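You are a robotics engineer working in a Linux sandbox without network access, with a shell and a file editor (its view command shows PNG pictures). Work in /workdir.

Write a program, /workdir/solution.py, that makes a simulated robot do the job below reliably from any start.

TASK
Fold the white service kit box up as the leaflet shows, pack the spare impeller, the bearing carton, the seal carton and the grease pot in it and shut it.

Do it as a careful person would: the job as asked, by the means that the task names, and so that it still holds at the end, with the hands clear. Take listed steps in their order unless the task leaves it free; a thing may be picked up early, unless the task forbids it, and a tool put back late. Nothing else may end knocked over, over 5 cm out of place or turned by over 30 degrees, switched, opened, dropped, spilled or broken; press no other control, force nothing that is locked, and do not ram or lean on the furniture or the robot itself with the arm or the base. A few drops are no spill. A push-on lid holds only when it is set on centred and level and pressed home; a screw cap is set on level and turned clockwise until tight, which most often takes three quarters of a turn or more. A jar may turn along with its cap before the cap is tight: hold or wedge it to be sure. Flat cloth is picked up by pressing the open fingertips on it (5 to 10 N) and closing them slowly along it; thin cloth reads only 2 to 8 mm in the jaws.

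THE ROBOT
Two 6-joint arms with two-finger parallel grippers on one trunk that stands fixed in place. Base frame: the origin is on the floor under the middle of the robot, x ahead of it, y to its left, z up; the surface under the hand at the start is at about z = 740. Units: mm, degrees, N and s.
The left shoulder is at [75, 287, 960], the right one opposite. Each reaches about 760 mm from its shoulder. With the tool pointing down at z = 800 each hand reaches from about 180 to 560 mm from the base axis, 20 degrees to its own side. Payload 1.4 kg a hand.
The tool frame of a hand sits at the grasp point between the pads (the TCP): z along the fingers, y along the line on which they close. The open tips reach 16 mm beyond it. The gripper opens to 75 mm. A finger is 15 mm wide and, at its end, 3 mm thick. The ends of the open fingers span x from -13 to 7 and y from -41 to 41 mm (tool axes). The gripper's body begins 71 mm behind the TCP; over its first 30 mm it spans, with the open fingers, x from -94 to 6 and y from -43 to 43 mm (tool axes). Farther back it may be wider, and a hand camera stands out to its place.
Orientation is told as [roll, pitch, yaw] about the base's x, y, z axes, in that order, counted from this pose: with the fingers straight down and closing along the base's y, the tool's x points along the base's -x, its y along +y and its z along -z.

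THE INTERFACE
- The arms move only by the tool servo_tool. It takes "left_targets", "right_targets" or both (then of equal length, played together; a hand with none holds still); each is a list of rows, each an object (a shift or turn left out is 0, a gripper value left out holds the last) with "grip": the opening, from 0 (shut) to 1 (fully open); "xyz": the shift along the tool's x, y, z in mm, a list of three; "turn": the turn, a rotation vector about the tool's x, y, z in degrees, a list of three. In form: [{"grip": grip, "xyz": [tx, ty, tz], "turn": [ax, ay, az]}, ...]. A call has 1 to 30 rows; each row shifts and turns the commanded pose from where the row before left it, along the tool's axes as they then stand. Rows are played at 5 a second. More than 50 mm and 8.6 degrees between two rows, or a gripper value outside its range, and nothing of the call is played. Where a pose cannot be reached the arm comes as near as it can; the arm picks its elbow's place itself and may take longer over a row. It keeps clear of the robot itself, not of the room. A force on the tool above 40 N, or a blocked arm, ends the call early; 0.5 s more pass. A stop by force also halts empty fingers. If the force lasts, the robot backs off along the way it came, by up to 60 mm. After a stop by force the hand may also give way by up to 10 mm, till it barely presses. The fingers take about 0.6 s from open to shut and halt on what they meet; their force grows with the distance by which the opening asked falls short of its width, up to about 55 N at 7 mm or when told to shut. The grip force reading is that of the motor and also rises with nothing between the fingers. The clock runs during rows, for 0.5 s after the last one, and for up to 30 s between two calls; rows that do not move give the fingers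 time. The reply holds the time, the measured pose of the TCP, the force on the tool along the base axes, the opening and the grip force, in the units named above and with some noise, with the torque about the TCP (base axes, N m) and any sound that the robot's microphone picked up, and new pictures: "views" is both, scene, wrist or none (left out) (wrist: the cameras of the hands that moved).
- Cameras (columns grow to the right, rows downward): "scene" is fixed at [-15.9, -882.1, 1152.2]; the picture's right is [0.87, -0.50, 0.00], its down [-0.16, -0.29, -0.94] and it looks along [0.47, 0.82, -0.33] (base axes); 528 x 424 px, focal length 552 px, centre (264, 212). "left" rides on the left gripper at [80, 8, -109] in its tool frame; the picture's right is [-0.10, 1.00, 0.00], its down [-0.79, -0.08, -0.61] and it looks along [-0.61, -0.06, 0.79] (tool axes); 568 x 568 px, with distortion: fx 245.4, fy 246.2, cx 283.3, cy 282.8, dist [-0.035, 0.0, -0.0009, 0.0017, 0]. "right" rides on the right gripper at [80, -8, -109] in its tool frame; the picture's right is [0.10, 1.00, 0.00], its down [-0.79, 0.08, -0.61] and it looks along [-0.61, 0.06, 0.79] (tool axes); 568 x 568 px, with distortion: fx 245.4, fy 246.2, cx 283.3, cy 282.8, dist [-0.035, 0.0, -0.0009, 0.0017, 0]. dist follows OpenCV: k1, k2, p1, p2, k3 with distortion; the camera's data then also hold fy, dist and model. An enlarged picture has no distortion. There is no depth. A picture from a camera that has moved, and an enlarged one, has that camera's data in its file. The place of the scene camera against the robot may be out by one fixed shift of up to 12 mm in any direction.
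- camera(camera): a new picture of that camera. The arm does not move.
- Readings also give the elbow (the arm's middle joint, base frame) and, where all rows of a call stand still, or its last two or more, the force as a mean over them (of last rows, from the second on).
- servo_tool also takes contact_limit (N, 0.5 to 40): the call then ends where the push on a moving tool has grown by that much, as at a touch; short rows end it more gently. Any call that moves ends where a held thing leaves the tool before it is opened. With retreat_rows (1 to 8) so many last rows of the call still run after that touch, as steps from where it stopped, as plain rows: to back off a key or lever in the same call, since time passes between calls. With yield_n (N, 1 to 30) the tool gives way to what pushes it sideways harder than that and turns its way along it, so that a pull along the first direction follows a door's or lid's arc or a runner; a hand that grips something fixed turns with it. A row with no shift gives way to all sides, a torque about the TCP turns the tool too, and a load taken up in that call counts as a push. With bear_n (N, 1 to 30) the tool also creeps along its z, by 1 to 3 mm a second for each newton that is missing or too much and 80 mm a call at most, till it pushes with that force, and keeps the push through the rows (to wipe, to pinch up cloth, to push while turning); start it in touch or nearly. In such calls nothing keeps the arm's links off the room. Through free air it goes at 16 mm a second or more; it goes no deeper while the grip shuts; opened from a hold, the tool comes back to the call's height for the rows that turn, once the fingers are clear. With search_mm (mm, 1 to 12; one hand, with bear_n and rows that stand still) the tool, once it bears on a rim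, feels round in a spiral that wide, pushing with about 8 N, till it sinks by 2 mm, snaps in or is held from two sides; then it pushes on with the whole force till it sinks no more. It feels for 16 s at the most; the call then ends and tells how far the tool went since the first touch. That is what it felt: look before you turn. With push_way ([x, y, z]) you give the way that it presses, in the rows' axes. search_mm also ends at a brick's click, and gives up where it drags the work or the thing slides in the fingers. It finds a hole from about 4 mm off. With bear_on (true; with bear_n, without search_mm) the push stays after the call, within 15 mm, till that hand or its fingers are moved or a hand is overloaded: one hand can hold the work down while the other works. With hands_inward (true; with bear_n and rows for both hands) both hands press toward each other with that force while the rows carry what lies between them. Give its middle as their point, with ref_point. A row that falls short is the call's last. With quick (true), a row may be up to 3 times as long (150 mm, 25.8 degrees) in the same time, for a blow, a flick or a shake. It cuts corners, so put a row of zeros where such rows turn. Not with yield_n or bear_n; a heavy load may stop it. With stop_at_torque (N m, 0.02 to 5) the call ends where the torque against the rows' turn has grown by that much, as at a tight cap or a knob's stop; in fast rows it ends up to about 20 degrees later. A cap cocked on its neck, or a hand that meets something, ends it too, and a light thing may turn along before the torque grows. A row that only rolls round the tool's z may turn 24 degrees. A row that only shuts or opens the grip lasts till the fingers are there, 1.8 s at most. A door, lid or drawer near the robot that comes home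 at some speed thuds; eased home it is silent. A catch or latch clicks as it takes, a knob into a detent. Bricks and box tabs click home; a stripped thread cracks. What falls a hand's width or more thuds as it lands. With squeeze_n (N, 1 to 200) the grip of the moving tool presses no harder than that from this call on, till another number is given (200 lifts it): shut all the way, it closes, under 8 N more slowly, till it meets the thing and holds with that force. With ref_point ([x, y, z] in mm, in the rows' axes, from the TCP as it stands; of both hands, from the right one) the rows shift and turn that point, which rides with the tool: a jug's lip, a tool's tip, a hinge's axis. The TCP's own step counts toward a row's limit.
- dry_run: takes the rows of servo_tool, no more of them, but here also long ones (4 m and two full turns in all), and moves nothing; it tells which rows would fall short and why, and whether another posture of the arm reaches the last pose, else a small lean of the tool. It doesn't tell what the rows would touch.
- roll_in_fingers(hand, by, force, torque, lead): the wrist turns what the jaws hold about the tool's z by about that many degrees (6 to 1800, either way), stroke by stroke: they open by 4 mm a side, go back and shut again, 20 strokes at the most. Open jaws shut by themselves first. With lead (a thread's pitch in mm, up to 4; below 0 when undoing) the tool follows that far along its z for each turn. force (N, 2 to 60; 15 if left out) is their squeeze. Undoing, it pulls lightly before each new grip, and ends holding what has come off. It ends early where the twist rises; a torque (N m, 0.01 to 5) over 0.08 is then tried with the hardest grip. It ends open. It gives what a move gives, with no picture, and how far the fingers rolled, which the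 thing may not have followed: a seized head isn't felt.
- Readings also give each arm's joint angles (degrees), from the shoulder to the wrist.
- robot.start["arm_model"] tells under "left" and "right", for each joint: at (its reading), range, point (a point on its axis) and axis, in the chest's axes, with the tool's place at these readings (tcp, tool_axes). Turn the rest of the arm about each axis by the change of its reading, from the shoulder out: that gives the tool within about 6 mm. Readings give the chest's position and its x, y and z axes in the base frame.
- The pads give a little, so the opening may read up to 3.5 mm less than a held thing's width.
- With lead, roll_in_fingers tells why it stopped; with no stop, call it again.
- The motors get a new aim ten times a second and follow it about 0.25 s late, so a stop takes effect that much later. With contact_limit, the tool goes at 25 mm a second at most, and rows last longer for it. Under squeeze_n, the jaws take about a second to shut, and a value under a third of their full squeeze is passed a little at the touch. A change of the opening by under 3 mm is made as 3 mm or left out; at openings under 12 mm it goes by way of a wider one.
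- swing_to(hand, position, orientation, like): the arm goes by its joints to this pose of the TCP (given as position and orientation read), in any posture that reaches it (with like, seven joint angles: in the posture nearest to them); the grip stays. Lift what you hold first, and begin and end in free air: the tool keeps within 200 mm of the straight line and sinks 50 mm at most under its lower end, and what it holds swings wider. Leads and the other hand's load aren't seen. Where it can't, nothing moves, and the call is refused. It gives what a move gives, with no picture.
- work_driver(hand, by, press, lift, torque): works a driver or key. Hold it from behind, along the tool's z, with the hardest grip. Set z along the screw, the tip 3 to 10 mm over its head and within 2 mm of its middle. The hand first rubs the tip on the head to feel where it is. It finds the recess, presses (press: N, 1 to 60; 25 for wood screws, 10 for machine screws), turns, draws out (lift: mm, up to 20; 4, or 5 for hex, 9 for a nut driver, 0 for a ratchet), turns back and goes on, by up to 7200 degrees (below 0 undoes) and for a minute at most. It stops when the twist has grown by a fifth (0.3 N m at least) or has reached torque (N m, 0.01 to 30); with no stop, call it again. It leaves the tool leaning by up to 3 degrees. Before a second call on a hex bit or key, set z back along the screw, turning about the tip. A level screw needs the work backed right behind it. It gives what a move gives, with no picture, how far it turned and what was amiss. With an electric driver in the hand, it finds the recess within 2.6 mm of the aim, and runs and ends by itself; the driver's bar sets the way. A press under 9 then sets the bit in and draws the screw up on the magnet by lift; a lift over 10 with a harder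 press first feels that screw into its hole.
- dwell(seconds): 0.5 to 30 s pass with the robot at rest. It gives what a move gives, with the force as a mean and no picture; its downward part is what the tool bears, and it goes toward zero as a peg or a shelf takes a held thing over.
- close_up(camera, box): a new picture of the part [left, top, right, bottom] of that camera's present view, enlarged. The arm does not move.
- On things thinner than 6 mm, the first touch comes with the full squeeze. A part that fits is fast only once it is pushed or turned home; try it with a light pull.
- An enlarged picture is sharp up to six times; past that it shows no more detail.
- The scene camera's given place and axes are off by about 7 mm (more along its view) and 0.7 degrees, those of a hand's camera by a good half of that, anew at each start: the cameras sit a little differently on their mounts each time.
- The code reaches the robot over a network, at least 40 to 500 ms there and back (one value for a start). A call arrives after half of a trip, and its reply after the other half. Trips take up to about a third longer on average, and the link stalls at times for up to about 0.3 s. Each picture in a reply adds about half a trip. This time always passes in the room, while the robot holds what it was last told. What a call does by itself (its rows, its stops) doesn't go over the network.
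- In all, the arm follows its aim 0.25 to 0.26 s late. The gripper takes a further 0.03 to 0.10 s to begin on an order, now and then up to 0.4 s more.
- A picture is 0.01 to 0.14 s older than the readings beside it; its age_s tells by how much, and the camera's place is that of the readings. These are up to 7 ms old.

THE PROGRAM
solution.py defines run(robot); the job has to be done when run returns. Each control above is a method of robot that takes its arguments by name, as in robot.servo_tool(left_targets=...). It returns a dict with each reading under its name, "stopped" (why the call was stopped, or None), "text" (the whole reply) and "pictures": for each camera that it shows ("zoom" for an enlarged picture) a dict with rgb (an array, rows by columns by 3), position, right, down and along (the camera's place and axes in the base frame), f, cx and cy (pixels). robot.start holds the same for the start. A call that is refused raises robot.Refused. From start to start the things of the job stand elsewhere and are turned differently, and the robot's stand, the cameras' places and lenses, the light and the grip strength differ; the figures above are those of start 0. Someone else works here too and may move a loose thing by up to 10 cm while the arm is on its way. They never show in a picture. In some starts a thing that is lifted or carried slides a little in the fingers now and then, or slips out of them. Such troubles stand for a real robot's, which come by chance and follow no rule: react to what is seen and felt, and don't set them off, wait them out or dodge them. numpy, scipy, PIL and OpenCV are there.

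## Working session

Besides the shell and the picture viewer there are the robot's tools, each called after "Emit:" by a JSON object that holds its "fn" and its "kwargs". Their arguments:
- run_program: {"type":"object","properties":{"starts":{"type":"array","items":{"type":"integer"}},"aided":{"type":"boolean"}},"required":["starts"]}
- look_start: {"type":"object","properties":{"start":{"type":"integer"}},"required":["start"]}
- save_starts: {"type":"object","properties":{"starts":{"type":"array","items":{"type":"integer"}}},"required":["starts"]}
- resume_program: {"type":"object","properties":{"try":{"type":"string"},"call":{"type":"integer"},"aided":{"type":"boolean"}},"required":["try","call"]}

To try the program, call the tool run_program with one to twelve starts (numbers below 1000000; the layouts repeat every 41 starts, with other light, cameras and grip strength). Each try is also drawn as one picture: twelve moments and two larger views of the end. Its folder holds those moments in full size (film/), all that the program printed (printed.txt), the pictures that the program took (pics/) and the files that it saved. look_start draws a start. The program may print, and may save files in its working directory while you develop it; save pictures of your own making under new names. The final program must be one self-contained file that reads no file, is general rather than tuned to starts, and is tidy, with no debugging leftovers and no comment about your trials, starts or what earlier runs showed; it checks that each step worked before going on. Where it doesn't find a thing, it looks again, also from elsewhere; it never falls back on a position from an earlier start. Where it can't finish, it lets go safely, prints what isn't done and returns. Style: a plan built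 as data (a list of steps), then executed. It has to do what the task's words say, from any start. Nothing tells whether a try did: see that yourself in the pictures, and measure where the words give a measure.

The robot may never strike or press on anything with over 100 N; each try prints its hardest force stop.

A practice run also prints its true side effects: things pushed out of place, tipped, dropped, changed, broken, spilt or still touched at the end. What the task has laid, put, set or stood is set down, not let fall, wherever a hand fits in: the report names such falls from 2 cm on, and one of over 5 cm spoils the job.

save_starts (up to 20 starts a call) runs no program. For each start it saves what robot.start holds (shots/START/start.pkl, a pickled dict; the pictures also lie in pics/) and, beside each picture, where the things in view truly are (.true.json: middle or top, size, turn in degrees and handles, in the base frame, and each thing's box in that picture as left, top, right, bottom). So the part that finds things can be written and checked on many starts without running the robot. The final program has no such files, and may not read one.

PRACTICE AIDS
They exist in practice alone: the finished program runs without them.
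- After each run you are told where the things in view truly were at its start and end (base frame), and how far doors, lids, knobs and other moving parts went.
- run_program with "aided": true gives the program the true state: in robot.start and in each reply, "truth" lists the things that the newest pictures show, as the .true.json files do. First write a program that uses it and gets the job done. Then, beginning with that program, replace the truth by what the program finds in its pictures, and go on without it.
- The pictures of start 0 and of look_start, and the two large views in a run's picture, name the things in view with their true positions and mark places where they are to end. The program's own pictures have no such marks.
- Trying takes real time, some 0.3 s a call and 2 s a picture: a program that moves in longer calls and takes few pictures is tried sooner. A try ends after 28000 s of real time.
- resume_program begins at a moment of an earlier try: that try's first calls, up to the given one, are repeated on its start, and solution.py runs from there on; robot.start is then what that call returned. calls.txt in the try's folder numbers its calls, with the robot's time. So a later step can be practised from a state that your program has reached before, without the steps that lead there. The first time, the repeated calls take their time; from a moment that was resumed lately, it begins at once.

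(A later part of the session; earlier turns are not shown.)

```bash
cd /workdir; cat src/p1_geometry.py
```

```text
from dataclasses import dataclass, field, replace
from itertools import product

import cv2
import numpy as np
from scipy.ndimage import gaussian_filter, map_coordinates
from scipy.spatial.transform import Rotation

# --------------------------------------------------------------------------- geometry

X, Y, Z = np.eye(3)
HANDS = ("left", "right")
TABLE = 740.0
DOWN = np.diag([-1.0, 1.0, -1.0])       # tool axes at orientation [0, 0, 0]


class Trouble(Exception):
    """A step did not go as planned."""


def sind(a):
    return np.sin(np.radians(a))


def cosd(a):
    return np.cos(np.radians(a))


def atand(y, x):
    return np.degrees(np.arctan2(y, x))


def norm(v):
    return np.linalg.norm(v, axis=-1)


def unit(v):
    v = np.asarray(v, float)
    return v / (norm(v)[..., None] + 1e-12)


def cross(a, b):
    a, b = np.asarray(a, float), np.asarray(b, float)
    return a[..., [1, 2, 0]] * b[..., [2, 0, 1]] - a[..., [2, 0, 1]] * b[..., [1, 2, 0]]


def turn(axis, degrees):
    """Rotation matrix about a unit axis."""
    x, y, z = axis
    c, s = cosd(degrees), sind(degrees)
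    k = 1 - c
    return np.array([[c + x * x * k, x * y * k - z * s, x * z * k + y * s],
                     [y * x * k + z * s, c + y * y * k, y * z * k - x * s],
                     [z * x * k - y * s, z * y * k + x * s, c + z * z * k]])


def spin(vector):
    """Rotation matrix of a rotation vector in degrees."""
    return turn(unit(vector), norm(vector))


def rotvec(matrix):
    return Rotation.from_matrix(matrix).as_rotvec(degrees=True)


def tool_axes(along, toward):
    """Tool axes with z along `along` and x as near to `toward` as can be."""
    z = unit(along)
    x = unit(toward - z * (z @ toward))
    return np.c_[x, cross(z, x), z]


def segment_gaps(a, b):
    """Distances between all segments of a and all of b (each n x 2 x 3)."""
    da, db = (a[:, 1] - a[:, 0])[:, None], (b[:, 1] - b[:, 0])[None]
    r = a[:, None, 0] - b[None, :, 0]
    aa, bb, ab = (da * da).sum(-1) + 1e-9, (db * db).sum(-1) + 1e-9, (da * db).sum(-1)
    ar, br = (da * r).sum(-1), (db * r).sum(-1)
    s = np.clip((ab * br - ar * bb) / (aa * bb - ab * ab + 1e-6), 0, 1)
    t = np.clip((ab * s + br) / bb, 0, 1)
    s = np.clip((ab * t - ar) / aa, 0, 1)
    return norm(r + da * s[..., None] - db * t[..., None])


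# --------------------------------------------------------------------------- the arms

LIMITS = np.array([[-148, 173], [-88, 118], [26, 175], [-88, 88], [2, 178], [-118, 118.0]])
WRIST_TO_TCP = np.array([44, 0, 166.3])
UPPER_ARM, FOREARM, FOREARM_BEND = 264.0, np.hypot(245, 60), atand(60, 245)
STIFFNESS = np.radians([80, 80, 80, 10, 10, 10.0])          # N m a degree
MOST_TORQUE = np.array([12, 12, 12, 3.3, 3.3, 3.3])         # N m, before an arm counts as blocked
FLEX = np.array([0.08, 0.06, 0.06, 0.55, 0.55, 0.55])       # degrees a N m, beyond the motors
BACKLASH = np.array([0.19, 0.07, 0.0, 0.02, 0.09, 0.05])    # degrees
FULL_OPENING = 75.0
TIP = 16.0                                                  # the fingertips' z in the tool frame


def side_of(hand):
    return 1 if hand == "right" else -1


def shoulder(hand):
    return np.array([60, -300.0 * side_of(hand), 960])


def chain(hand, q):
    """TCP, tool axes, joint axes and points on them, for six joint angles."""
    s, base = side_of(hand), shoulder(hand)
    r1 = turn(Z, s * q[0])
    p2 = base + r1[:, 0] * 20
    p3 = p2 + r1 @ turn(Y, q[1])[:, 2] * UPPER_ARM
    p4 = p3 + r1 @ turn(Y, q[1] + q[2] - 90) @ [245, 0, 60]
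    r4 = r1 @ turn(Y, q[1] + q[2] + q[3] - 180)
    wrist = p4 - r4[:, 2] * 74
    r5 = r4 @ turn(X, -s * (q[4] - 90))
    axes = r5 @ turn(Z, -s * q[5]) @ DOWN
    joints = np.array([s * Z, r1[:, 1], r1[:, 1], r1[:, 1], -s * r4[:, 0], -s * r5[:, 2]])
    return wrist + axes @ WRIST_TO_TCP, axes, joints, np.array([base, p2, p3, p4, wrist, wrist])


def joints_for(hand, p, axes):
    """Joint angles for a tool pose; beyond the arm's length the elbow comes out straight."""
    s = side_of(hand)
    w = p - axes @ WRIST_TO_TCP - shoulder(hand)
    heading = atand(w[1], w[0])
    m = turn(Z, -heading) @ axes @ DOWN
    pitch = atand(m[0, 2], m[2, 2])
    r, z = np.hypot(w[0], w[1]) - 20 + 74 * sind(pitch), w[2] + 74 * cosd(pitch)
    c = (r * r + z * z - UPPER_ARM ** 2 - FOREARM ** 2) / (2 * UPPER_ARM * FOREARM)
    bend = np.degrees(np.arccos(np.clip(c, -1, 1)))
    q2 = atand(r, z) - atand(FOREARM * sind(bend), UPPER_ARM + FOREARM * cosd(bend))
    q3 = bend + FOREARM_BEND
    roll = np.degrees(np.arcsin(np.clip(m[1, 2], -1, 1)))
    return np.array([s * heading, q2, q3, pitch - q2 - q3 + 180, 90 + s * roll,
                     -s * atand(m[1, 0], m[1, 1])])


def joint_room(q):
    return min((q - LIMITS[:, 0]).min(), (LIMITS[:, 1] - q).min())


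def weight_torque(links):
    """The torque of the arm's own weight at each joint, N m."""
    _, axes, joints, at = links
    centres = np.array([(at[1] + at[2]) / 2, (at[2] + at[3]) / 2, (at[3] + at[4]) / 2,
                        at[4] + axes @ [0, 0, 20], at[4] + axes @ [8, 0, 85]])
    borne = np.triu(np.ones((6, 5)), -1) * [1.5, 1.0, 0.45, 0.4, 0.7] * 9.8e-3
    levers = borne @ centres - borne.sum(1)[:, None] * at
    return (cross(levers, -Z) * joints).sum(1)


def friction(links):
    """How far each joint trails its command in motion, and its resting bias, in degrees."""
    reach = np.hypot(*(links[3][4] - links[3][0])[:2])
    return np.array([0.3, 0.3 + reach / 330, 1.0, 1.0, 1.05, 1.1]), np.array([0, 0.05, 0.4, -0.1, 0.1, 0])


def arm_capsules(hand, q, opening):
    """The arm as segments with radii: two fingers of four segments each, then hand and links."""
    p, axes, joints, at = chain(hand, q)
    parts = []
    for s in (-1, 1):
        y = s * opening / 2
        parts += [[(3, y + s * 2, 14), (0, y + s * 7, -45), 4], [(-3, y + s * 2, 14), (-36, y + s * 4, -17), 3],
                  [(-36, y + s * 4, -17), (-88, y + s * 6, -42), 6], [(-8, y + s * 4, -5), (-25, y + s * 9, -45), 7]]
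    parts += [[(-5, -42, -68), (-5, 42, -68), 12], [(-45, -42, -68), (-45, 42, -68), 12],
              [(-84, -42, -62), (-84, 42, -62), 10], [(-46, 0, -110), (-43, 0, -180), 30],
              [(0, 0, -105), (86, 0, -118), 8], [(86, -8, -116), (86, 8, -116), 14]]
    segments = np.array([part[:2] for part in parts], float) @ axes.T + p
    out, up = -side_of(hand) * joints[4], unit(at[3] - at[4])
    links = [[at[4] + 68 * out - 10 * up, at[4] + 68 * out + 27 * up], [at[3], at[3]], [at[3], at[2]], [at[2], at[1]]]
    return np.concatenate([segments, links]), np.array([part[2] for part in parts] + [31, 48, 26, 32.0])


def body_room(segments, radii):
    """Clearance from the robot's own platform and trunk."""
    x, z = segments[:-2, :, 0], segments[:-2, :, 2]
    platform = np.hypot(np.maximum(x - 172, 0), np.maximum(z - 868, 0))
    return (np.minimum(platform, x - 105) - radii[:-2, None]).min()


def arm_room(a, b):
    """Clearance between two sets of capsules."""
    return (segment_gaps(a[0], b[0]) - a[1][:, None] - b[1]).min()


def beads(segments, radii):
    """Capsules as rows of balls."""
    shares = np.linspace(0, 1, 5)[:, None, None]
    return (segments[:, 0] + (segments[:, 1] - segments[:, 0]) * shares).reshape(-1, 3), np.tile(radii, 5)


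def leaflet_room(points):
    """Distance from the space at the far side of the table in which the leaflet stands."""
    ahead = 0.9 * (575 + 0.45 * (points[:, 2] - TABLE) - points[:, 0])
    return np.maximum(np.maximum(ahead, points[:, 2] - 1020), abs(points[:, 1]) - 380)


# --------------------------------------------------------------------------- the box

CARD = 3.0


@dataclass
class Panel:
    """A panel of the flat blank: u to the box's right, v toward the lid, from the base's middle."""
    name: str
    parent: str
    outline: list           # the first two points lie on the crease
    creases: tuple = (0,)   # the outline's sides that are creases; the others are cut

    def __post_init__(self):
        self.outline = np.array(self.outline, float)
        flat = np.c_[self.outline, np.full(len(self.outline), CARD / 2)]
        self.hinge = (flat[0] + flat[1]) / 2
        along, inward = unit(flat[1] - flat[0]), flat.mean(0) - self.hinge
        self.out = unit(inward - along * (inward @ along))
        self.axis = cross(self.out, Z)
        sides = np.roll(flat, -1, 0) - flat
        self.normals = unit(cross(sides, Z)) * np.sign(cross(sides[0], inward)[2])
        self.corners = flat
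        self.width = ((flat - self.hinge) @ self.out).max()


def both_ways(half):
    """A whole outline from its right half, which begins on the crease."""
    return [(-half[0][0], half[0][1])] + half + [(-u, v) for u, v in half[:0:-1]]


def make_panels():
    panels = [
        Panel("base", None, both_ways([(96.5, -86.6), (96.5, 86.5)]), (0, 1, 2, 3)),
        Panel("front wall", "base", both_ways([(96.5, -86.6), (96.5, -137.7)]), (0, 2)),
        Panel("wall top", "front wall", both_ways([(94.5, -137.7), (94, -144.5)]), (0, 2)),
        Panel("inner wall", "wall top", both_ways([(94, -144.5), (90.8, -192.8)])),
        Panel("back wall", "base", both_ways([(96.5, 86.5), (96.5, 137.5)]), (0, 2)),
        Panel("lid", "back wall", both_ways([(92, 137.5), (92, 300.4)]), (0, 1, 2, 3)),
        Panel("flap", "lid", both_ways([(86.7, 300.4), (75.1, 343)]))]
    wing = [(92, 299.5), (92, 143), (99.7, 145.5), (108.1, 151.1), (116.9, 160.4), (125.1, 173.4),
            (134.2, 190.6), (134.1, 283.5)]
    ear = [(145.4, 83), (98.7, 83), (98.7, 142.2), (135.7, 142.2), (145.4, 122)]
    for name, s in (("right", 1), ("left", -1)):
        panels += [
            Panel(name + " side", "base", np.array([(96.5, -83), (96.5, 83), (147.4, 83), (147.4, -83)]) * [s, 1], (0, 1, 3)),
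            Panel(name + " front ear", name + " side", np.array(ear) * [s, -1]),
            Panel(name + " back ear", name + " side", np.array(ear) * [s, 1]),
            Panel(name + " wing", "lid", np.array(wing) * [s, 1])]
    return panels


PANELS = make_panels()
INDEX = {panel.name: i for i, panel in enumerate(PANELS)}
PANEL = {panel.name: panel for panel in PANELS}
RIM_NORMALS = np.array([np.resize(panel.normals, (8, 3)).T for panel in PANELS])
RIM_LEVELS = np.array([np.resize((panel.corners * panel.normals).sum(1), 8) for panel in PANELS])


class Box:
    """The box with its place on the table (x, y, yaw) and its creases' angles."""

    def __init__(self, place, angles):
        self.place, self.angles = np.array(place, float), np.array(angles, float)
        self.axes = turn(Z, place[2])
        self.origin = np.array([place[0], place[1], TABLE])
        turns, shifts = [self.axes], [self.origin]
        for panel, angle in zip(PANELS[1:], self.angles[1:]):
            i, fold = INDEX[panel.parent], turn(panel.axis, angle)
            turns.append(turns[i] @ fold)
            shifts.append(shifts[i] + turns[i] @ (panel.hinge - fold @ panel.hinge))
        self.turns, self.shifts = np.array(turns), np.array(shifts)

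    def angle(self, name):
        return self.angles[INDEX[name]]

    def folded(self, angles):
        changed = self.angles.copy()
        for name, angle in angles.items():
            changed[INDEX[name]] = angle
        return Box(self.place, changed)

    def point(self, uvz, panel="base"):
        i = INDEX[panel]
        return np.asarray(uvz, float) @ self.turns[i].T + self.shifts[i]

    def way(self, uvz, panel="base"):
        return self.turns[INDEX[panel]] @ np.asarray(uvz, float)

    def local(self, point):
        return (point - self.origin) @ self.axes

    def beyond_rims(self, local):
        """How far points given in each panel's own frame lie outside its outline."""
        return (local @ RIM_NORMALS - RIM_LEVELS[:, None]).max(2)

    def first_hit(self, eye, points):
        """For each ray from the eye, where it meets a panel: 1 is at the point, inf is never."""
        start, ray = (eye - self.shifts)[:, None] @ self.turns, (points - eye) @ self.turns
        t = (CARD / 2 - start[..., 2]) / np.where(abs(ray[..., 2]) < 1e-6, 1e-6, ray[..., 2])
        return np.where((self.beyond_rims(start + ray * t[..., None]) <= 0) & (t > 0), t, np.inf).min(0)

    def distance(self, points):
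        """Distance of each point from the card."""
        local = (points - self.shifts[:, None]) @ self.turns
        return np.hypot(np.maximum(self.beyond_rims(local), 0), local[..., 2] - CARD / 2).min(0) - CARD / 2
```

```bash
cd /workdir; cat src/p2_sight.py
```

```text
# --------------------------------------------------------------------------- seeing

def rim_samples():
    """Points along the panels' rims: place, outward normal, panel and whether the rim is cut."""
    rims = []
    for i, panel in enumerate(PANELS):
        for k, (a, b) in enumerate(zip(panel.corners, np.roll(panel.corners, -1, 0))):
            rims.append((a, b, panel.normals[k], i, k not in panel.creases))
    for s in (-1, 1):
        rims.append(([36 * s, -79, CARD / 2], [70 * s, -79, CARD / 2], -Y, 0, True))
    samples = []
    for a, b, normal, i, cut in rims:
        a, b = np.array(a, float), np.array(b, float)
        count = int((norm(b - a) - 3) / 5)
        for t in (np.arange(count) + 0.8) / (count + 0.6):
            p = a + (b - a) * t
            on_tab = PANELS[i].name == "inner wall" and p[1] < -192 and 33 < abs(p[0]) < 73
            if not on_tab:
                samples.append((p, normal, i, cut))
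    return [np.array(column) for column in zip(*samples)]


def lineage():
    """For each panel, the creases that move it."""
    table = np.zeros((len(PANELS), len(PANELS)), bool)
    for i, panel in enumerate(PANELS[1:], 1):
        table[i] = table[INDEX[panel.parent]]
        table[i, i] = True
    return table


RIM, RIM_NORMAL, RIM_PANEL, RIM_CUT = rim_samples()
MOVED_BY = lineage()


class View:
    """A picture with its camera's place."""

    def __init__(self, picture):
        self.rgb = np.asarray(picture["rgb"], np.float32)
        self.eye = np.array(picture["position"], float)
        self.axes = np.c_[picture["right"], picture["down"], picture["along"]]
        self.focal = np.array([picture["f"], picture.get("fy", picture["f"])])
        self.centre = np.array([picture["cx"], picture["cy"]])
        self.dist = picture.get("dist", [0] * 5)
        self.size = np.array(self.rgb.shape[1::-1])
        self.hidden = None      # capsules of the arms when the picture was taken

    def project(self, points):
        d = (points - self.eye) @ self.axes
        x, y = np.moveaxis(d[..., :2] / np.maximum(d[..., 2:], 1), -1, 0)
        k1, k2, p1, p2, _ = self.dist
        rr = np.minimum(x * x + y * y, 4)
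        gain = 1 + k1 * rr + k2 * rr * rr
        bent = [x * gain + 2 * p1 * x * y + p2 * (rr + 2 * x * x), y * gain + p1 * (rr + 2 * y * y) + 2 * p2 * x * y]
        return np.stack(bent, -1) * self.focal + self.centre

    def rays(self, pixels):
        matrix = np.array([[self.focal[0], 0, self.centre[0]], [0, self.focal[1], self.centre[1]], [0, 0, 1]])
        xy = cv2.undistortPoints(np.array(pixels, float).reshape(-1, 1, 2), matrix, np.array(self.dist, float))[:, 0]
        return np.c_[xy, np.ones(len(xy))] @ self.axes.T

    def on_level(self, pixels, z):
        rays = self.rays(pixels)
        return self.eye + rays * ((z - self.eye[2]) / rays[:, 2:])

    def shows(self, points, border=0):
        d, pixels = points - self.eye, self.project(points)
        ahead = d @ self.axes[:, 2] > np.maximum(20, 0.5 * norm(d))
        return ahead & (pixels > border).all(-1) & (pixels < self.size - 1 - border).all(-1)

    def behind_arm(self, points, spare=4):
        segments, radii = self.hidden
        ends = np.stack([self.eye + unit(points - self.eye) * 35, points], 1)
        return (segment_gaps(ends, segments) < radii + spare).any(1)


def visible_rims(view, box):
    """The rim points that should show as a step from bright card to something darker."""
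    turns = box.turns[RIM_PANEL]
    points = np.einsum("nij,nj->ni", turns, RIM) + box.shifts[RIM_PANEL]
    out, up = np.einsum("nij,nj->ni", turns, RIM_NORMAL), turns[:, :, 2]
    sight = unit(view.eye - points)
    facing = (sight * up).sum(1)
    points = points + up * np.sign(facing)[:, None] * CARD / 2
    distance = norm(view.eye - points)
    seen = view.shows(points, 8) & (abs(facing) > 0.17)
    seen &= box.first_hit(view.eye, points - 2 * out) > 1 - 2 / distance
    dark_edge = RIM_CUT & ((sight * out).sum(1) * CARD * view.focal[0] / distance > 0.9)
    beyond = points + 3.5 * unit(out - sight * (sight * out).sum(1)[:, None])
    seen &= dark_edge | np.isinf(box.first_hit(view.eye, beyond)) | (RIM_CUT & (RIM_PANEL == 0))
    seen[seen] = ~view.behind_arm(points[seen])
    return np.flatnonzero(seen), points[seen], out[seen], cross(up, out)[seen]


def rim_steps(view, points, out, along, reach):
    """Look across each rim for the step: pixel normal, offset of the step and its strength."""
    pixels = view.project(points)
    tangent = unit(view.project(points + along) - pixels)
    normal = tangent[:, ::-1] * [1, -1]
    normal *= np.sign(((view.project(points + out) - pixels) * normal).sum(1))[:, None]
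    if not hasattr(view, "red"):
        view.red = gaussian_filter(view.rgb[..., 0], 0.6)
        view.bright = max(np.percentile(view.red, 97), 120)
    span = int(np.ceil(reach.max())) + 2
    offsets = np.arange(-2 * span, 2 * span + 1) / 2
    spots = pixels[:, None] + normal[:, None] * offsets[None, :, None]
    red = map_coordinates(view.red, [spots[..., 1], spots[..., 0]], order=1, mode="nearest")
    inner, offsets = red[:, :-4], offsets[2:-2]
    step = (inner - red[:, 4:]) / (inner + 20) * (inner > 0.55 * view.bright)
    best = (np.minimum(step, 0.3 + 0.1 * step) * np.exp(-(offsets / reach[:, None]) ** 2)
            * (abs(offsets) <= reach[:, None])).argmax(1)
    rows = np.arange(len(best))
    for _ in range(2):
        best = np.clip(best, 1, len(offsets) - 2)
        best = best - 1 + np.stack([step[rows, best + k] for k in (-1, 0, 1)]).argmax(0)
    best = np.clip(best, 1, len(offsets) - 2)
    a, b, c = (step[rows, best + k] for k in (-1, 0, 1))
    return normal, offsets[best] + np.clip(0.25 * (a - c) / (a - 2 * b + c - 1e-6), -0.5, 0.5), b


ARM_SPREAD = [0.6, 0.7, 0.8, 1.8, 1.5, 2.8,     # joint offsets, degrees
              2, 2, 2, 0.6, 1.2,                # shift and tilt of the shoulder
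              3, 3, 3.5, 0.3, 0.3, 0.3]         # shift and turn of the camera on its mount
SLOT = {"left": slice(0, 17), "right": slice(17, 34), "scene": slice(34, 40)}
PLACE, ANGLES = slice(40, 43), slice(43, 43 + len(PANELS))
SILHOUETTE_TIP = np.array([3.7, FULL_OPENING / 2 + 2.5, TIP])


class Belief:
    """A Kalman filter over the errors of the arms and cameras and the state of the box."""

    def __init__(self):
        self.x = np.zeros(ANGLES.stop)
        self.cov = np.diag(np.r_[ARM_SPREAD * 2, [9] * 3, [0.7] * 3, [8, 8, 3], [0.03] * len(PANELS)] ** 2)

    @property
    def box(self):
        return Box(self.x[PLACE], self.x[ANGLES])

    def loosen(self, index, value, spread):
        if value is not None:
            self.x[index] = value
        self.cov[index, :] = self.cov[:, index] = 0
        self.cov[index, index] = spread ** 2

    def expect(self, name, angle, spread):
        self.loosen(ANGLES.start + INDEX[name], angle, spread)

    def nudged(self, shift, yaw):
        """The box may have slid by about this much."""
        self.cov[PLACE, PLACE] += np.diag([shift, shift, yaw]) ** 2

    def true_pose(self, hand, q, x=None):
        """Where the tool is when the links stand at the angles q, offsets aside."""
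        errors = (self.x if x is None else x)[SLOT[hand]]
        p, axes = chain(hand, q + errors[:6])[:2]
        tilt = spin([*errors[9:11], 0])
        return shoulder(hand) + errors[6:9] + tilt @ (p - shoulder(hand)), tilt @ axes

    def link_angles(self, hand, p, axes):
        """The inverse of true_pose."""
        errors = self.x[SLOT[hand]]
        tilt = spin([*errors[9:11], 0]).T
        return joints_for(hand, shoulder(hand) + tilt @ (p - shoulder(hand) - errors[6:9]), tilt @ axes) - errors[:6]

    def camera(self, name, q, mount, x):
        """A camera's true place and axes; mount is its stated pose on the tool or in the room."""
        errors = x[SLOT[name]][-6:]
        p, axes = (np.zeros(3), np.eye(3)) if name == "scene" else self.true_pose(name, q, x)
        return p + axes @ (mount[0] + errors[:3]), axes @ spin(errors[3:]) @ mount[1]

    def absorb(self, jacobian, prior, change, information):
        """Take in a fit whose parameters had this prior covariance and moved by `change`."""
        gain = self.cov @ jacobian.T
        self.x += gain @ np.linalg.solve(prior, change)
        self.cov -= gain @ np.linalg.solve(np.eye(len(prior)) + information @ prior, information) @ gain.T
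        self.cov = (self.cov + self.cov.T) / 2

    def see_fingers(self, hand, view, mount):
        """The two open fingertips in the hand's own picture tell how its camera sits."""
        dark = cv2.morphologyEx((view.rgb.max(2) < 100).astype(np.uint8), cv2.MORPH_OPEN, np.ones((5, 5)))
        labels = cv2.connectedComponents(dark)[1]
        local = View.__new__(View)
        local.__dict__ = dict(view.__dict__)

        def pixels(x):
            errors = x[SLOT[hand]][-6:]
            local.eye, local.axes = mount[0] + errors[:3], spin(errors[3:]) @ mount[1]
            return local.project(SILHOUETTE_TIP * [[1, -1, 1], [1, 1, 1]]).ravel()

        found, middle = [], view.size[0] // 2
        for half, left in ((labels[:, :middle], 0), (labels[:, middle:], middle)):
            root = half[-5][half[-5] > 0]
            if not len(root):
                return False
            rows, columns = np.nonzero(half == np.bincount(root).argmax())
            found += [columns[rows <= rows.min() + 4].mean() + left, rows.min() - 0.5]
        miss = found - pixels(self.x)
        jacobian = np.array([pixels(self.x + 0.01 * e) - pixels(self.x) for e in np.eye(len(self.x))]).T * 100
        total = jacobian @ self.cov @ jacobian.T + np.eye(4) * 1.5 ** 2
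        if miss @ np.linalg.solve(total, miss) > 25:
            return False
        gain = self.cov @ jacobian.T @ np.linalg.inv(total)
        self.x += gain @ miss
        self.cov -= gain @ jacobian @ self.cov
        return True

    def see_box(self, name, view, q, mount, sweep=()):
        """Fit the box's rims to a picture; returns, by panel, the rim points looked for and found."""
        eye, axes = self.camera(name, q, mount, self.x)
        jacobian = np.zeros((9 + len(PANELS), len(self.x)))
        jacobian[6:, PLACE.start:] = np.eye(3 + len(PANELS))
        for i in range(SLOT[name].start, SLOT[name].stop):
            moved = self.camera(name, q, mount, self.x + 0.01 * np.eye(len(self.x))[i])
            jacobian[:6, i] = np.r_[moved[0] - eye, rotvec(moved[1] @ axes.T)] * 100
        noise = np.r_[[0.5] * 3, [0.12] * 3, [0.02] * 3, [0.02] * len(PANELS)] ** 2
        prior = jacobian @ self.cov @ jacobian.T + np.diag(noise)
        start = np.r_[np.zeros(6), self.x[PLACE.start:]]
        y, spread, inverse = start.copy(), prior, np.linalg.inv(prior)
        view.eye, view.axes = eye, axes
        for panel in sweep:
            y[9 + INDEX[panel]] = self.best_angle(view, Box(y[6:9], y[9:]), panel)
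            spread = spread.copy()
            spread[9 + INDEX[panel], 9 + INDEX[panel]] = 9
        for share in (0.3, 0.4, 0.5, 0.6, 1, 1, 1):
            view.eye, view.axes = eye + y[:3], spin(y[3:6]) @ axes
            box = Box(y[6:9], y[9:])
            index, points, out, along = visible_rims(view, box)
            if len(index) < 12:
                return None
            pixels = view.project(points)
            gradient = np.stack([view.project(points + 0.1 * e) - pixels for e in np.eye(3)], -1) * 10
            motion = np.einsum("nij,nkj->nki", gradient, self.rim_motion(view, box, index, points))
            tangent = unit(view.project(points + along) - pixels)
            across = np.einsum("nki,ni->nk", motion, tangent[:, ::-1] * [1, -1])
            doubt = np.sqrt(np.einsum("nk,kl,nl->n", across, spread, across))
            scale = np.maximum(norm(gradient[:, 0]), 1)
            normal, offset, strength = rim_steps(view, points, out, along, np.clip(2.5 * doubt + 1.5 * scale, 3, 45))
            across = np.einsum("nki,ni->nk", motion, normal)
            sigma = scale * np.where(RIM_CUT[index], 0.9, 2.5)
            move = np.zeros(len(y))
            for width in (3, 1.5, 0.8, 0.5, 0.4):
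                miss = (offset - across @ move) / (0.5 * sigma + 0.5 * doubt * max(width - 0.5, 0))
                weight = (strength > 0.1) / sigma ** 2 / (1 + miss ** 2) ** 2
                information = across.T @ (across * weight[:, None])
                move = np.linalg.solve(information + inverse, across.T @ (weight * offset) + inverse @ (start - y))
            y += move
            spread = (1 - share) ** 2 * spread + np.linalg.inv(information + inverse)
        good = (strength > 0.1) & (abs(offset - across @ move) < 0.9 * sigma)
        view.marks = points, good
        if good.sum() < max(12, 0.4 * len(good)):
            return None
        self.absorb(jacobian, prior, y - start, information)
        panels = RIM_PANEL[index]
        return {panel.name: ((panels == i).sum(), good[panels == i].sum()) for i, panel in enumerate(PANELS)}

    @staticmethod
    def rim_motion(view, box, index, points):
        """How rim points move against the camera with each parameter of the fit."""
        count, degree = len(points), np.pi / 180
        hinges = np.array([box.point(panel.hinge, panel.name) for panel in PANELS])
        axes = np.array([box.way(panel.axis, panel.name) for panel in PANELS])
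        return np.concatenate([
            np.broadcast_to(-np.eye(3), (count, 3, 3)),
            -cross(np.eye(3)[None], (points - view.eye)[:, None]) * degree,
            np.broadcast_to(np.eye(3)[:2], (count, 2, 3)),
            cross(Z, points - box.origin)[:, None] * degree,
            cross(axes[None], points[:, None] - hinges) * degree * MOVED_BY[RIM_PANEL[index]][..., None]], 1)

    @staticmethod
    def best_angle(view, box, panel):
        """Search a crease's whole range for the angle at which the most rim shows."""
        angles, scores = np.arange(0, 131, 2.5), []
        for angle in angles:
            index, points, out, along = visible_rims(view, box.folded({panel: angle}))
            mine = MOVED_BY[RIM_PANEL[index], INDEX[panel]] & RIM_CUT[index]
            score = 0
            if mine.any():
                reach = np.maximum(2, 2.2 * view.focal[0] / norm(points[mine] - view.eye))
                _, offset, strength = rim_steps(view, points[mine], out[mine], along[mine], reach)
                score = ((strength > 0.1) * (1 - 0.3 * abs(offset) / reach) - 0.35).sum()
            scores.append(score)
        return angles[np.argmax(scores)] if max(scores) > 3 else box.angle(panel)
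```

```bash
cd /workdir; cat src/p3_motion.py
```

```text
# --------------------------------------------------------------------------- moving

@dataclass
class Aim:
    """A wish for one hand: its point `at` (tool frame) is at p and exerts this force and torque."""
    p: np.ndarray
    axes: np.ndarray
    opening: float
    at: np.ndarray = field(default_factory=lambda: TIP * Z)
    force: np.ndarray = field(default_factory=lambda: np.zeros(3))
    torque: np.ndarray = field(default_factory=lambda: np.zeros(3))
    bite: float = 0.0       # the fingers are told to close this much farther than `opening`
    shape: dict = field(default_factory=dict)       # the creases' angles expected by then

    @property
    def tcp(self):
        return self.p - self.axes @ self.at

    def shifted(self, by):
        return replace(self, p=self.p + by)

    def eased(self):
        return replace(self, force=np.zeros(3), torque=np.zeros(3))

    def backed(self, by):
        """The same pose drawn back along the fingers, without force."""
        return self.eased().shifted(-by * self.axes[:, 2])

    def toward(self, other, share):
        def mix(name):
            return getattr(self, name) + (getattr(other, name) - getattr(self, name)) * share
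        axes = self.axes @ spin(rotvec(self.axes.T @ other.axes) * share)
        return Aim(mix("p"), axes, mix("opening"), mix("at"), mix("force"), mix("torque"), mix("bite"))


def other(hand):
    return HANDS[1 - HANDS.index(hand)]


def soft_min(margins):
    return -6 * np.log(np.exp(-np.fromiter(margins, float) / 6).sum())


class Rig:
    """The robot with what is believed about it: moves are wished in true coordinates."""

    def __init__(self, robot):
        self.robot, self.reply, self.belief = robot, robot.start, Belief()
        self.command, self.wished, self.heading, self.aim, self.grip = {}, {}, {}, {}, {}
        self.adrift = set()     # hands whose commanded pose is known only roughly
        for hand in HANDS:
            self.forget_command(hand)
            self.grip[hand] = FULL_OPENING

    @property
    def box(self):
        return self.belief.box

    # readings

    def read_pose(self, hand):
        angles = Rotation.from_euler("xyz", self.reply[hand + "_orientation"], degrees=True)
        return np.array(self.reply[hand + "_position"], float), angles.as_matrix() @ DOWN

    def opening(self, hand):
        return self.reply[hand + "_gripper_width"]

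    def felt(self, hand):
        """The force with which the tool pushes on its surroundings."""
        return -np.array(self.reply[hand + "_wrist_force"], float)

    def link_angles(self, hand):
        """The joint readings corrected for flex and backlash."""
        q = joints_for(hand, *self.read_pose(hand))
        links, lead = chain(hand, q), joints_for(hand, *self.command[hand]) - q
        band = friction(links)[0]
        load = weight_torque(links) - (lead - np.clip(lead, -band, band)) * STIFFNESS
        return q + FLEX * load - BACKLASH * np.clip(lead / 0.3, -1, 1)

    def pose(self, hand):
        return self.belief.true_pose(hand, self.link_angles(hand))

    def where(self, hand, at=None):
        p, axes = self.pose(hand)
        return p + axes @ (self.aim[hand].at if at is None else at)

    def here(self, hand):
        """An aim for the pose that the hand has now, without any force."""
        return Aim(self.where(hand), self.pose(hand)[1], self.opening(hand), self.aim[hand].at, bite=self.aim[hand].bite)

    def capsules(self, hand):
        return arm_capsules(hand, self.link_angles(hand) + self.belief.x[SLOT[hand]][:6], self.opening(hand))

    # pictures

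    def view(self, camera, window=None, picture=None):
        """A picture with its true camera pose, the link angles and the camera's stated mount."""
        if picture is None and window is None:
            picture = self.robot.camera(camera=camera)["pictures"][camera]
        elif picture is None:
            picture = self.robot.close_up(camera=camera, box=[int(c) for c in window])["pictures"]["zoom"]
        view = View(picture)
        view.hidden = [np.concatenate(part) for part in zip(*map(self.capsules, HANDS))]
        p, axes = (np.zeros(3), np.eye(3)) if camera == "scene" else self.read_pose(camera)
        q = None if camera == "scene" else self.link_angles(camera)
        mount = axes.T @ (view.eye - p), axes.T @ view.axes
        view.eye, view.axes = self.belief.camera(camera, q, mount, self.belief.x)
        return view, q, mount

    def look(self, camera, sweep=(), window=None):
        """Take a picture and fit the box to it."""
        view, q, mount = self.view(camera, window)
        return self.belief.see_box(camera, view, q, mount, sweep)

    def look_at_fingers(self, hand):
        view, _, mount = self.view(hand, (170, 130, 400, 360))
        return self.belief.see_fingers(hand, view, mount)

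    # commands

    def forget_command(self, hand):
        """The robot has made the measured pose the commanded one."""
        self.command[hand] = self.read_pose(hand)
        self.wished[hand], self.heading[hand] = joints_for(hand, *self.command[hand]), np.zeros(6)
        bite = self.aim[hand].bite if hand in self.aim else 0
        p, axes = self.pose(hand)
        self.aim[hand] = Aim(p + axes[:, 2] * TIP, axes, self.opening(hand), bite=bite)

    def posture(self, hand, aim):
        """The link angles for an aim, their chain, and the joint torques that its push takes."""
        q = self.belief.link_angles(hand, aim.tcp, aim.axes)
        links = chain(hand, q)
        return q, links, cross(links[2], aim.p - links[3]) @ aim.force / 1000 + links[2] @ aim.torque

    def command_for(self, hand, aim):
        """The pose to command so that the soft, sticky joints bring the tool to the aim."""
        q, links, push = self.posture(hand, aim)
        self.heading[hand] = np.clip(self.heading[hand] + (q - self.wished[hand]) / 0.15, -1, 1)
        self.wished[hand] = q
        band, bias = friction(links)
        lead = band * self.heading[hand] - bias + push / STIFFNESS
        q = q - FLEX * (weight_torque(links) - push) + BACKLASH * np.clip(lead / 0.3, -1, 1) + lead
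        if joint_room(q) < -3:
            raise Trouble(f"the {hand} arm can't reach {aim.p.round()}")
        return chain(hand, np.clip(q, LIMITS[:, 0] + 0.3, LIMITS[:, 1] - 0.3))[:2]

    def move(self, paths, step=10.0, swing=4.0, rest=0, rows_per_call=30, **options):
        """Lead hands through lists of aims, with at most `step` mm and `swing` degrees to a row."""
        saved = dict(self.wished), dict(self.heading)
        poses = {hand: [] for hand in paths}
        last = dict(self.aim)
        try:
            for stage in zip(*paths.values()):
                count = 1
                for hand, aim in zip(paths, stage):
                    before = last[hand]
                    count = max(count, norm(aim.tcp - before.tcp) / step, norm(aim.force - before.force) / 4,
                                norm(rotvec(before.axes.T @ aim.axes)) / swing, abs(aim.opening - before.opening) / 25)
                count = int(np.ceil(count - 1e-3))
                for hand, aim in zip(paths, stage):
                    between = [last[hand].toward(aim, k / count) for k in range(1, count + 1)]
                    poses[hand] += [(*self.command_for(hand, a), max(a.opening - a.bite, 0)) for a in between]
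                    last[hand] = aim
        except Trouble:
            self.wished, self.heading = saved
            raise
        self.aim = last
        self.play({hand: path + path[-1:] * rest for hand, path in poses.items()}, rows_per_call, **options)

    def play(self, poses, rows_per_call, **options):
        """Send commanded poses as rows, split where they lie too far apart."""
        rows = {hand: [] for hand in poses}
        for stage in zip(*poses.values()):
            steps = {hand: (p - self.command[hand][0], rotvec(self.command[hand][1].T @ axes))
                     for hand, (p, axes, _) in zip(poses, stage)}
            count = int(max(max(norm(shift) / 49, norm(angle) / 8.5) for shift, angle in steps.values())) + 1
            for hand, (p, axes, grip) in zip(poses, stage):
                (shift, angle), now = steps[hand], self.command[hand][1]
                for _ in range(count):
                    row = {"xyz": (now.T @ shift / count).tolist(), "turn": (angle / count).tolist()}
                    if abs(grip - self.grip[hand]) > 0.05:
                        row["grip"], self.grip[hand] = float(np.clip(grip / FULL_OPENING, 0, 1)), grip
                    rows[hand].append(row)
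                    now = now @ spin(angle / count)
                self.command[hand] = p, axes
        for first in range(0, len(rows[hand]), rows_per_call):
            targets = {hand + "_targets": part[first:first + rows_per_call] for hand, part in rows.items()}
            self.reply = self.robot.servo_tool(**targets, **options)
            short = "short" in self.reply["text"]
            if self.reply["stopped"] or short:
                for hand in poses if short else HANDS:
                    self.forget_command(hand)
                    self.adrift.add(hand)
                    self.grip[hand] = -1
                raise Trouble(self.reply["stopped"] or "a move fell short")

    def go(self, hand, *aims, **options):
        self.move({hand: list(aims)}, **options)

    def land(self, aims):
        """Set fingertips down lightly at their aims, then press where they have come to rest."""
        light = {hand: [aim.eased().shifted(-4 * unit(aim.force)), replace(aim.eased(), force=2.5 * unit(aim.force))]
                 for hand, aim in aims.items()}
        self.move(light, rest=2)
        off = {hand: self.where(hand) - aim.p for hand, aim in aims.items()}
        self.move({hand: [aim.shifted(off[hand])] for hand, aim in aims.items()})
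        return off

    def follow(self, hand, aims, limit, settle=2):
        """Go from aim to aim against a springy load, adding up to `limit` N where the tool trails."""
        extra = np.zeros(3)
        for k, aim in enumerate(aims + aims[-1:] * settle):
            miss = aim.p - self.where(hand, aim.at)
            if k >= len(aims) and norm(miss) < 2.5:
                break
            self.go(hand, replace(aim, force=aim.force + extra))
            _, _, joints, at = self.posture(hand, aim)[1]
            levers = cross(joints, aim.p - at)
            give = np.radians(levers.T @ (levers / STIFFNESS[:, None])) / 1000
            extra += 0.7 * np.linalg.solve(give, aim.p - self.where(hand))
            extra *= min(1, limit / (norm(extra) + 1e-6))

    # travel through free air

    def room(self, hand, q, opening, others, box):
        """How far the arm at these angles keeps from the robot, the table, the box and the leaflet."""
        segments, radii = arm_capsules(hand, q, opening)
        points, sizes = beads(segments, radii)
        return min(body_room(segments, radii), arm_room((segments, radii), others) - 10,
                   (points[:, 2] - sizes).min() - TABLE - 10, (leaflet_room(points) - sizes).min() + 20,
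                   (box.distance(points) - sizes).min(), 4 * joint_room(q) + 10)

    def route(self, hand, start, goal, opening):
        """Joint angles that lead from start to goal clear of everything."""
        others, box = self.capsules(other(hand)), self.box
        ends = [self.room(hand, q, opening, others, box) - 2 for q in (start, goal)]

        def clear(a, b):
            for share in np.linspace(0, 1, int(abs(b - a).max() / 2.5) + 2):
                q = a + (b - a) * share
                need = min(22, *(max(room, -15) + abs(q - end).max() * 0.6 for room, end in zip(ends, (start, goal))))
                if self.room(hand, q, opening, others, box) < need:
                    return False
            return True

        def raised(q, by):
            p, axes = chain(hand, q)[:2]
            return np.clip(joints_for(hand, p + by * Z, axes), LIMITS[:, 0] + 5, LIMITS[:, 1] - 5)

        if clear(start, goal):
            return [start, goal]
        random = np.random.default_rng(0)
        for attempt in range(150):
            lift, scatter = (30, 70, 120, 180)[attempt % 4], min(attempt // 4, 6) * np.array([4, 2, 2, 4, 4, 6])
            path = [start] + [raised(q + random.normal(size=6) * scatter, lift) for q in (start, goal)] + [goal]
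            if all(clear(a, b) for a, b in zip(path, path[1:])):
                return path
        raise Trouble(f"no free way for the {hand} arm")

    def travel(self, hand, aim):
        """Go to an aim through free air."""
        offsets = self.belief.x[SLOT[hand]][:6]
        if hand in self.adrift:
            self.forget_command(hand)
            self.reply = self.robot.swing_to(hand=hand, position=self.reply[hand + "_position"],
                                             orientation=self.reply[hand + "_orientation"])
            self.adrift.discard(hand)
        start, goal = (self.belief.link_angles(hand, a.tcp, a.axes) for a in (self.aim[hand], aim))
        path = self.route(hand, start + offsets, goal + offsets, max(aim.opening, self.opening(hand)))
        aims = []
        for a, b in zip(path, path[1:]):
            count = int(abs(b - a).max() / 5) + 1
            for k in range(1, count + 1):
                p, axes = self.belief.true_pose(hand, a + (b - a) * k / count - offsets)
                aims.append(replace(aim, p=p + axes @ aim.at, axes=axes))
        self.go(hand, *aims[:-1], aims[-1].toward(aim, 1), step=45, swing=8, rest=1)

    def park(self, hand):
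        self.travel(hand, Aim(np.array([290, -400.0 * side_of(hand), 930]), turn(Z, -15 * side_of(hand)) @ DOWN, FULL_OPENING))

    def approach(self, hand, aim, sweep=None):
        """Travel to an aim; the other arm first makes way if it stands in the room needed."""
        sweep = self.sweep(hand, [aim]) if sweep is None else sweep
        if arm_room(sweep, self.capsules(other(hand))) < 35:
            self.park(other(hand))
        try:
            self.travel(hand, aim)
        except Trouble:
            self.park(other(hand))
            self.travel(hand, aim)

    # choosing among the ways to do a thing

    def sweep(self, hand, aims):
        """The capsules that an arm fills at these aims, both truly and as commanded."""
        parts = []
        for aim in aims:
            q, _, push = self.posture(hand, aim)
            parts += [arm_capsules(hand, q + lead, aim.opening) for lead in (self.belief.x[SLOT[hand]][:6], push / STIFFNESS)]
        return [np.concatenate(part) for part in zip(*parts)]

    def margins(self, hand, aim, box):
        """By how much an aim keeps from each limit, in about comparable units."""
        q, _, push = self.posture(hand, aim)
        commanded = q + 1.1 * push / STIFFNESS
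        margins = {"joints": min(joint_room(q), joint_room(commanded))}
        if margins["joints"] > 0:
            segments, radii = arm_capsules(hand, q + self.belief.x[SLOT[hand]][:6], aim.opening)
            points, sizes = beads(segments, radii)
            shaft = (points - aim.tcp) @ aim.axes[:, 2] < -12
            margins.update(
                load=40 * (1 - abs(push) / MOST_TORQUE).min(),
                body=min(body_room(segments, radii), body_room(*arm_capsules(hand, commanded, aim.opening))) / 1.5,
                leaflet=(leaflet_room(points) - sizes).min() / 1.5,
                table=2 * ((points[:, 2] - sizes)[shaft].min() - TABLE),
                card=6 + 2 * (box.distance(points[shaft]) - sizes[shaft]).min())
        return margins

    def rank(self, path, ways, hands=HANDS, keep=1):
        """The best of the ways to call path(box, *way), as (score, hand, way, aims, margins)."""
        box, shapes, best = self.box, {}, []
        for way in ways:
            aims = path(box, *way)
            for hand in hands:
                least = {}
                for aim in aims:
                    key = tuple(aim.shape.items())
                    if key not in shapes:
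                        shapes[key] = box.folded(aim.shape)
                    for name, margin in self.margins(hand, aim, shapes[key]).items():
                        least[name] = min(margin, least.get(name, np.inf))
                    score = soft_min(least.values())
                    if min(least.values()) <= 0 or (len(best) == keep and score <= best[-1][0]):
                        break
                else:
                    best = sorted(best + [(score, hand, way, aims, least)], key=lambda entry: -entry[0])[:keep]
        return best

    def choose(self, path, ways, hands=HANDS):
        """The hand and the way that suit a one-handed move best."""
        best = self.rank(path, ways, hands)
        if not best:
            raise Trouble("neither arm can do that where the box lies")
        return best[0][1:3]

    def choose_pair(self, path, ways, helping, helps):
        """The best hand and way for a move, and the best way for the other hand to help."""
        ways, helps, pairs = list(ways), list(helps), []
        for hand in HANDS:
            workers = self.rank(path, ways, [hand], keep=10)
            helpers = self.rank(helping, helps, [other(hand)], keep=60) if workers else []
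            sweeps = [self.sweep(other(hand), entry[3]) for entry in helpers]
            for score, _, way, aims, _ in workers:
                sweep = self.sweep(hand, aims)
                for helper, helper_sweep in zip(helpers, sweeps):
                    if not pairs or soft_min([score, helper[0]]) > max(pairs)[0]:
                        gap = arm_room(sweep, helper_sweep)
                        if gap > 8:
                            pairs.append((soft_min([score, helper[0], gap / 2]), hand, way, helper[2]))
        if not pairs:
            raise Trouble("the arms can't do that together where the box lies")
        return max(pairs)[1:]
```

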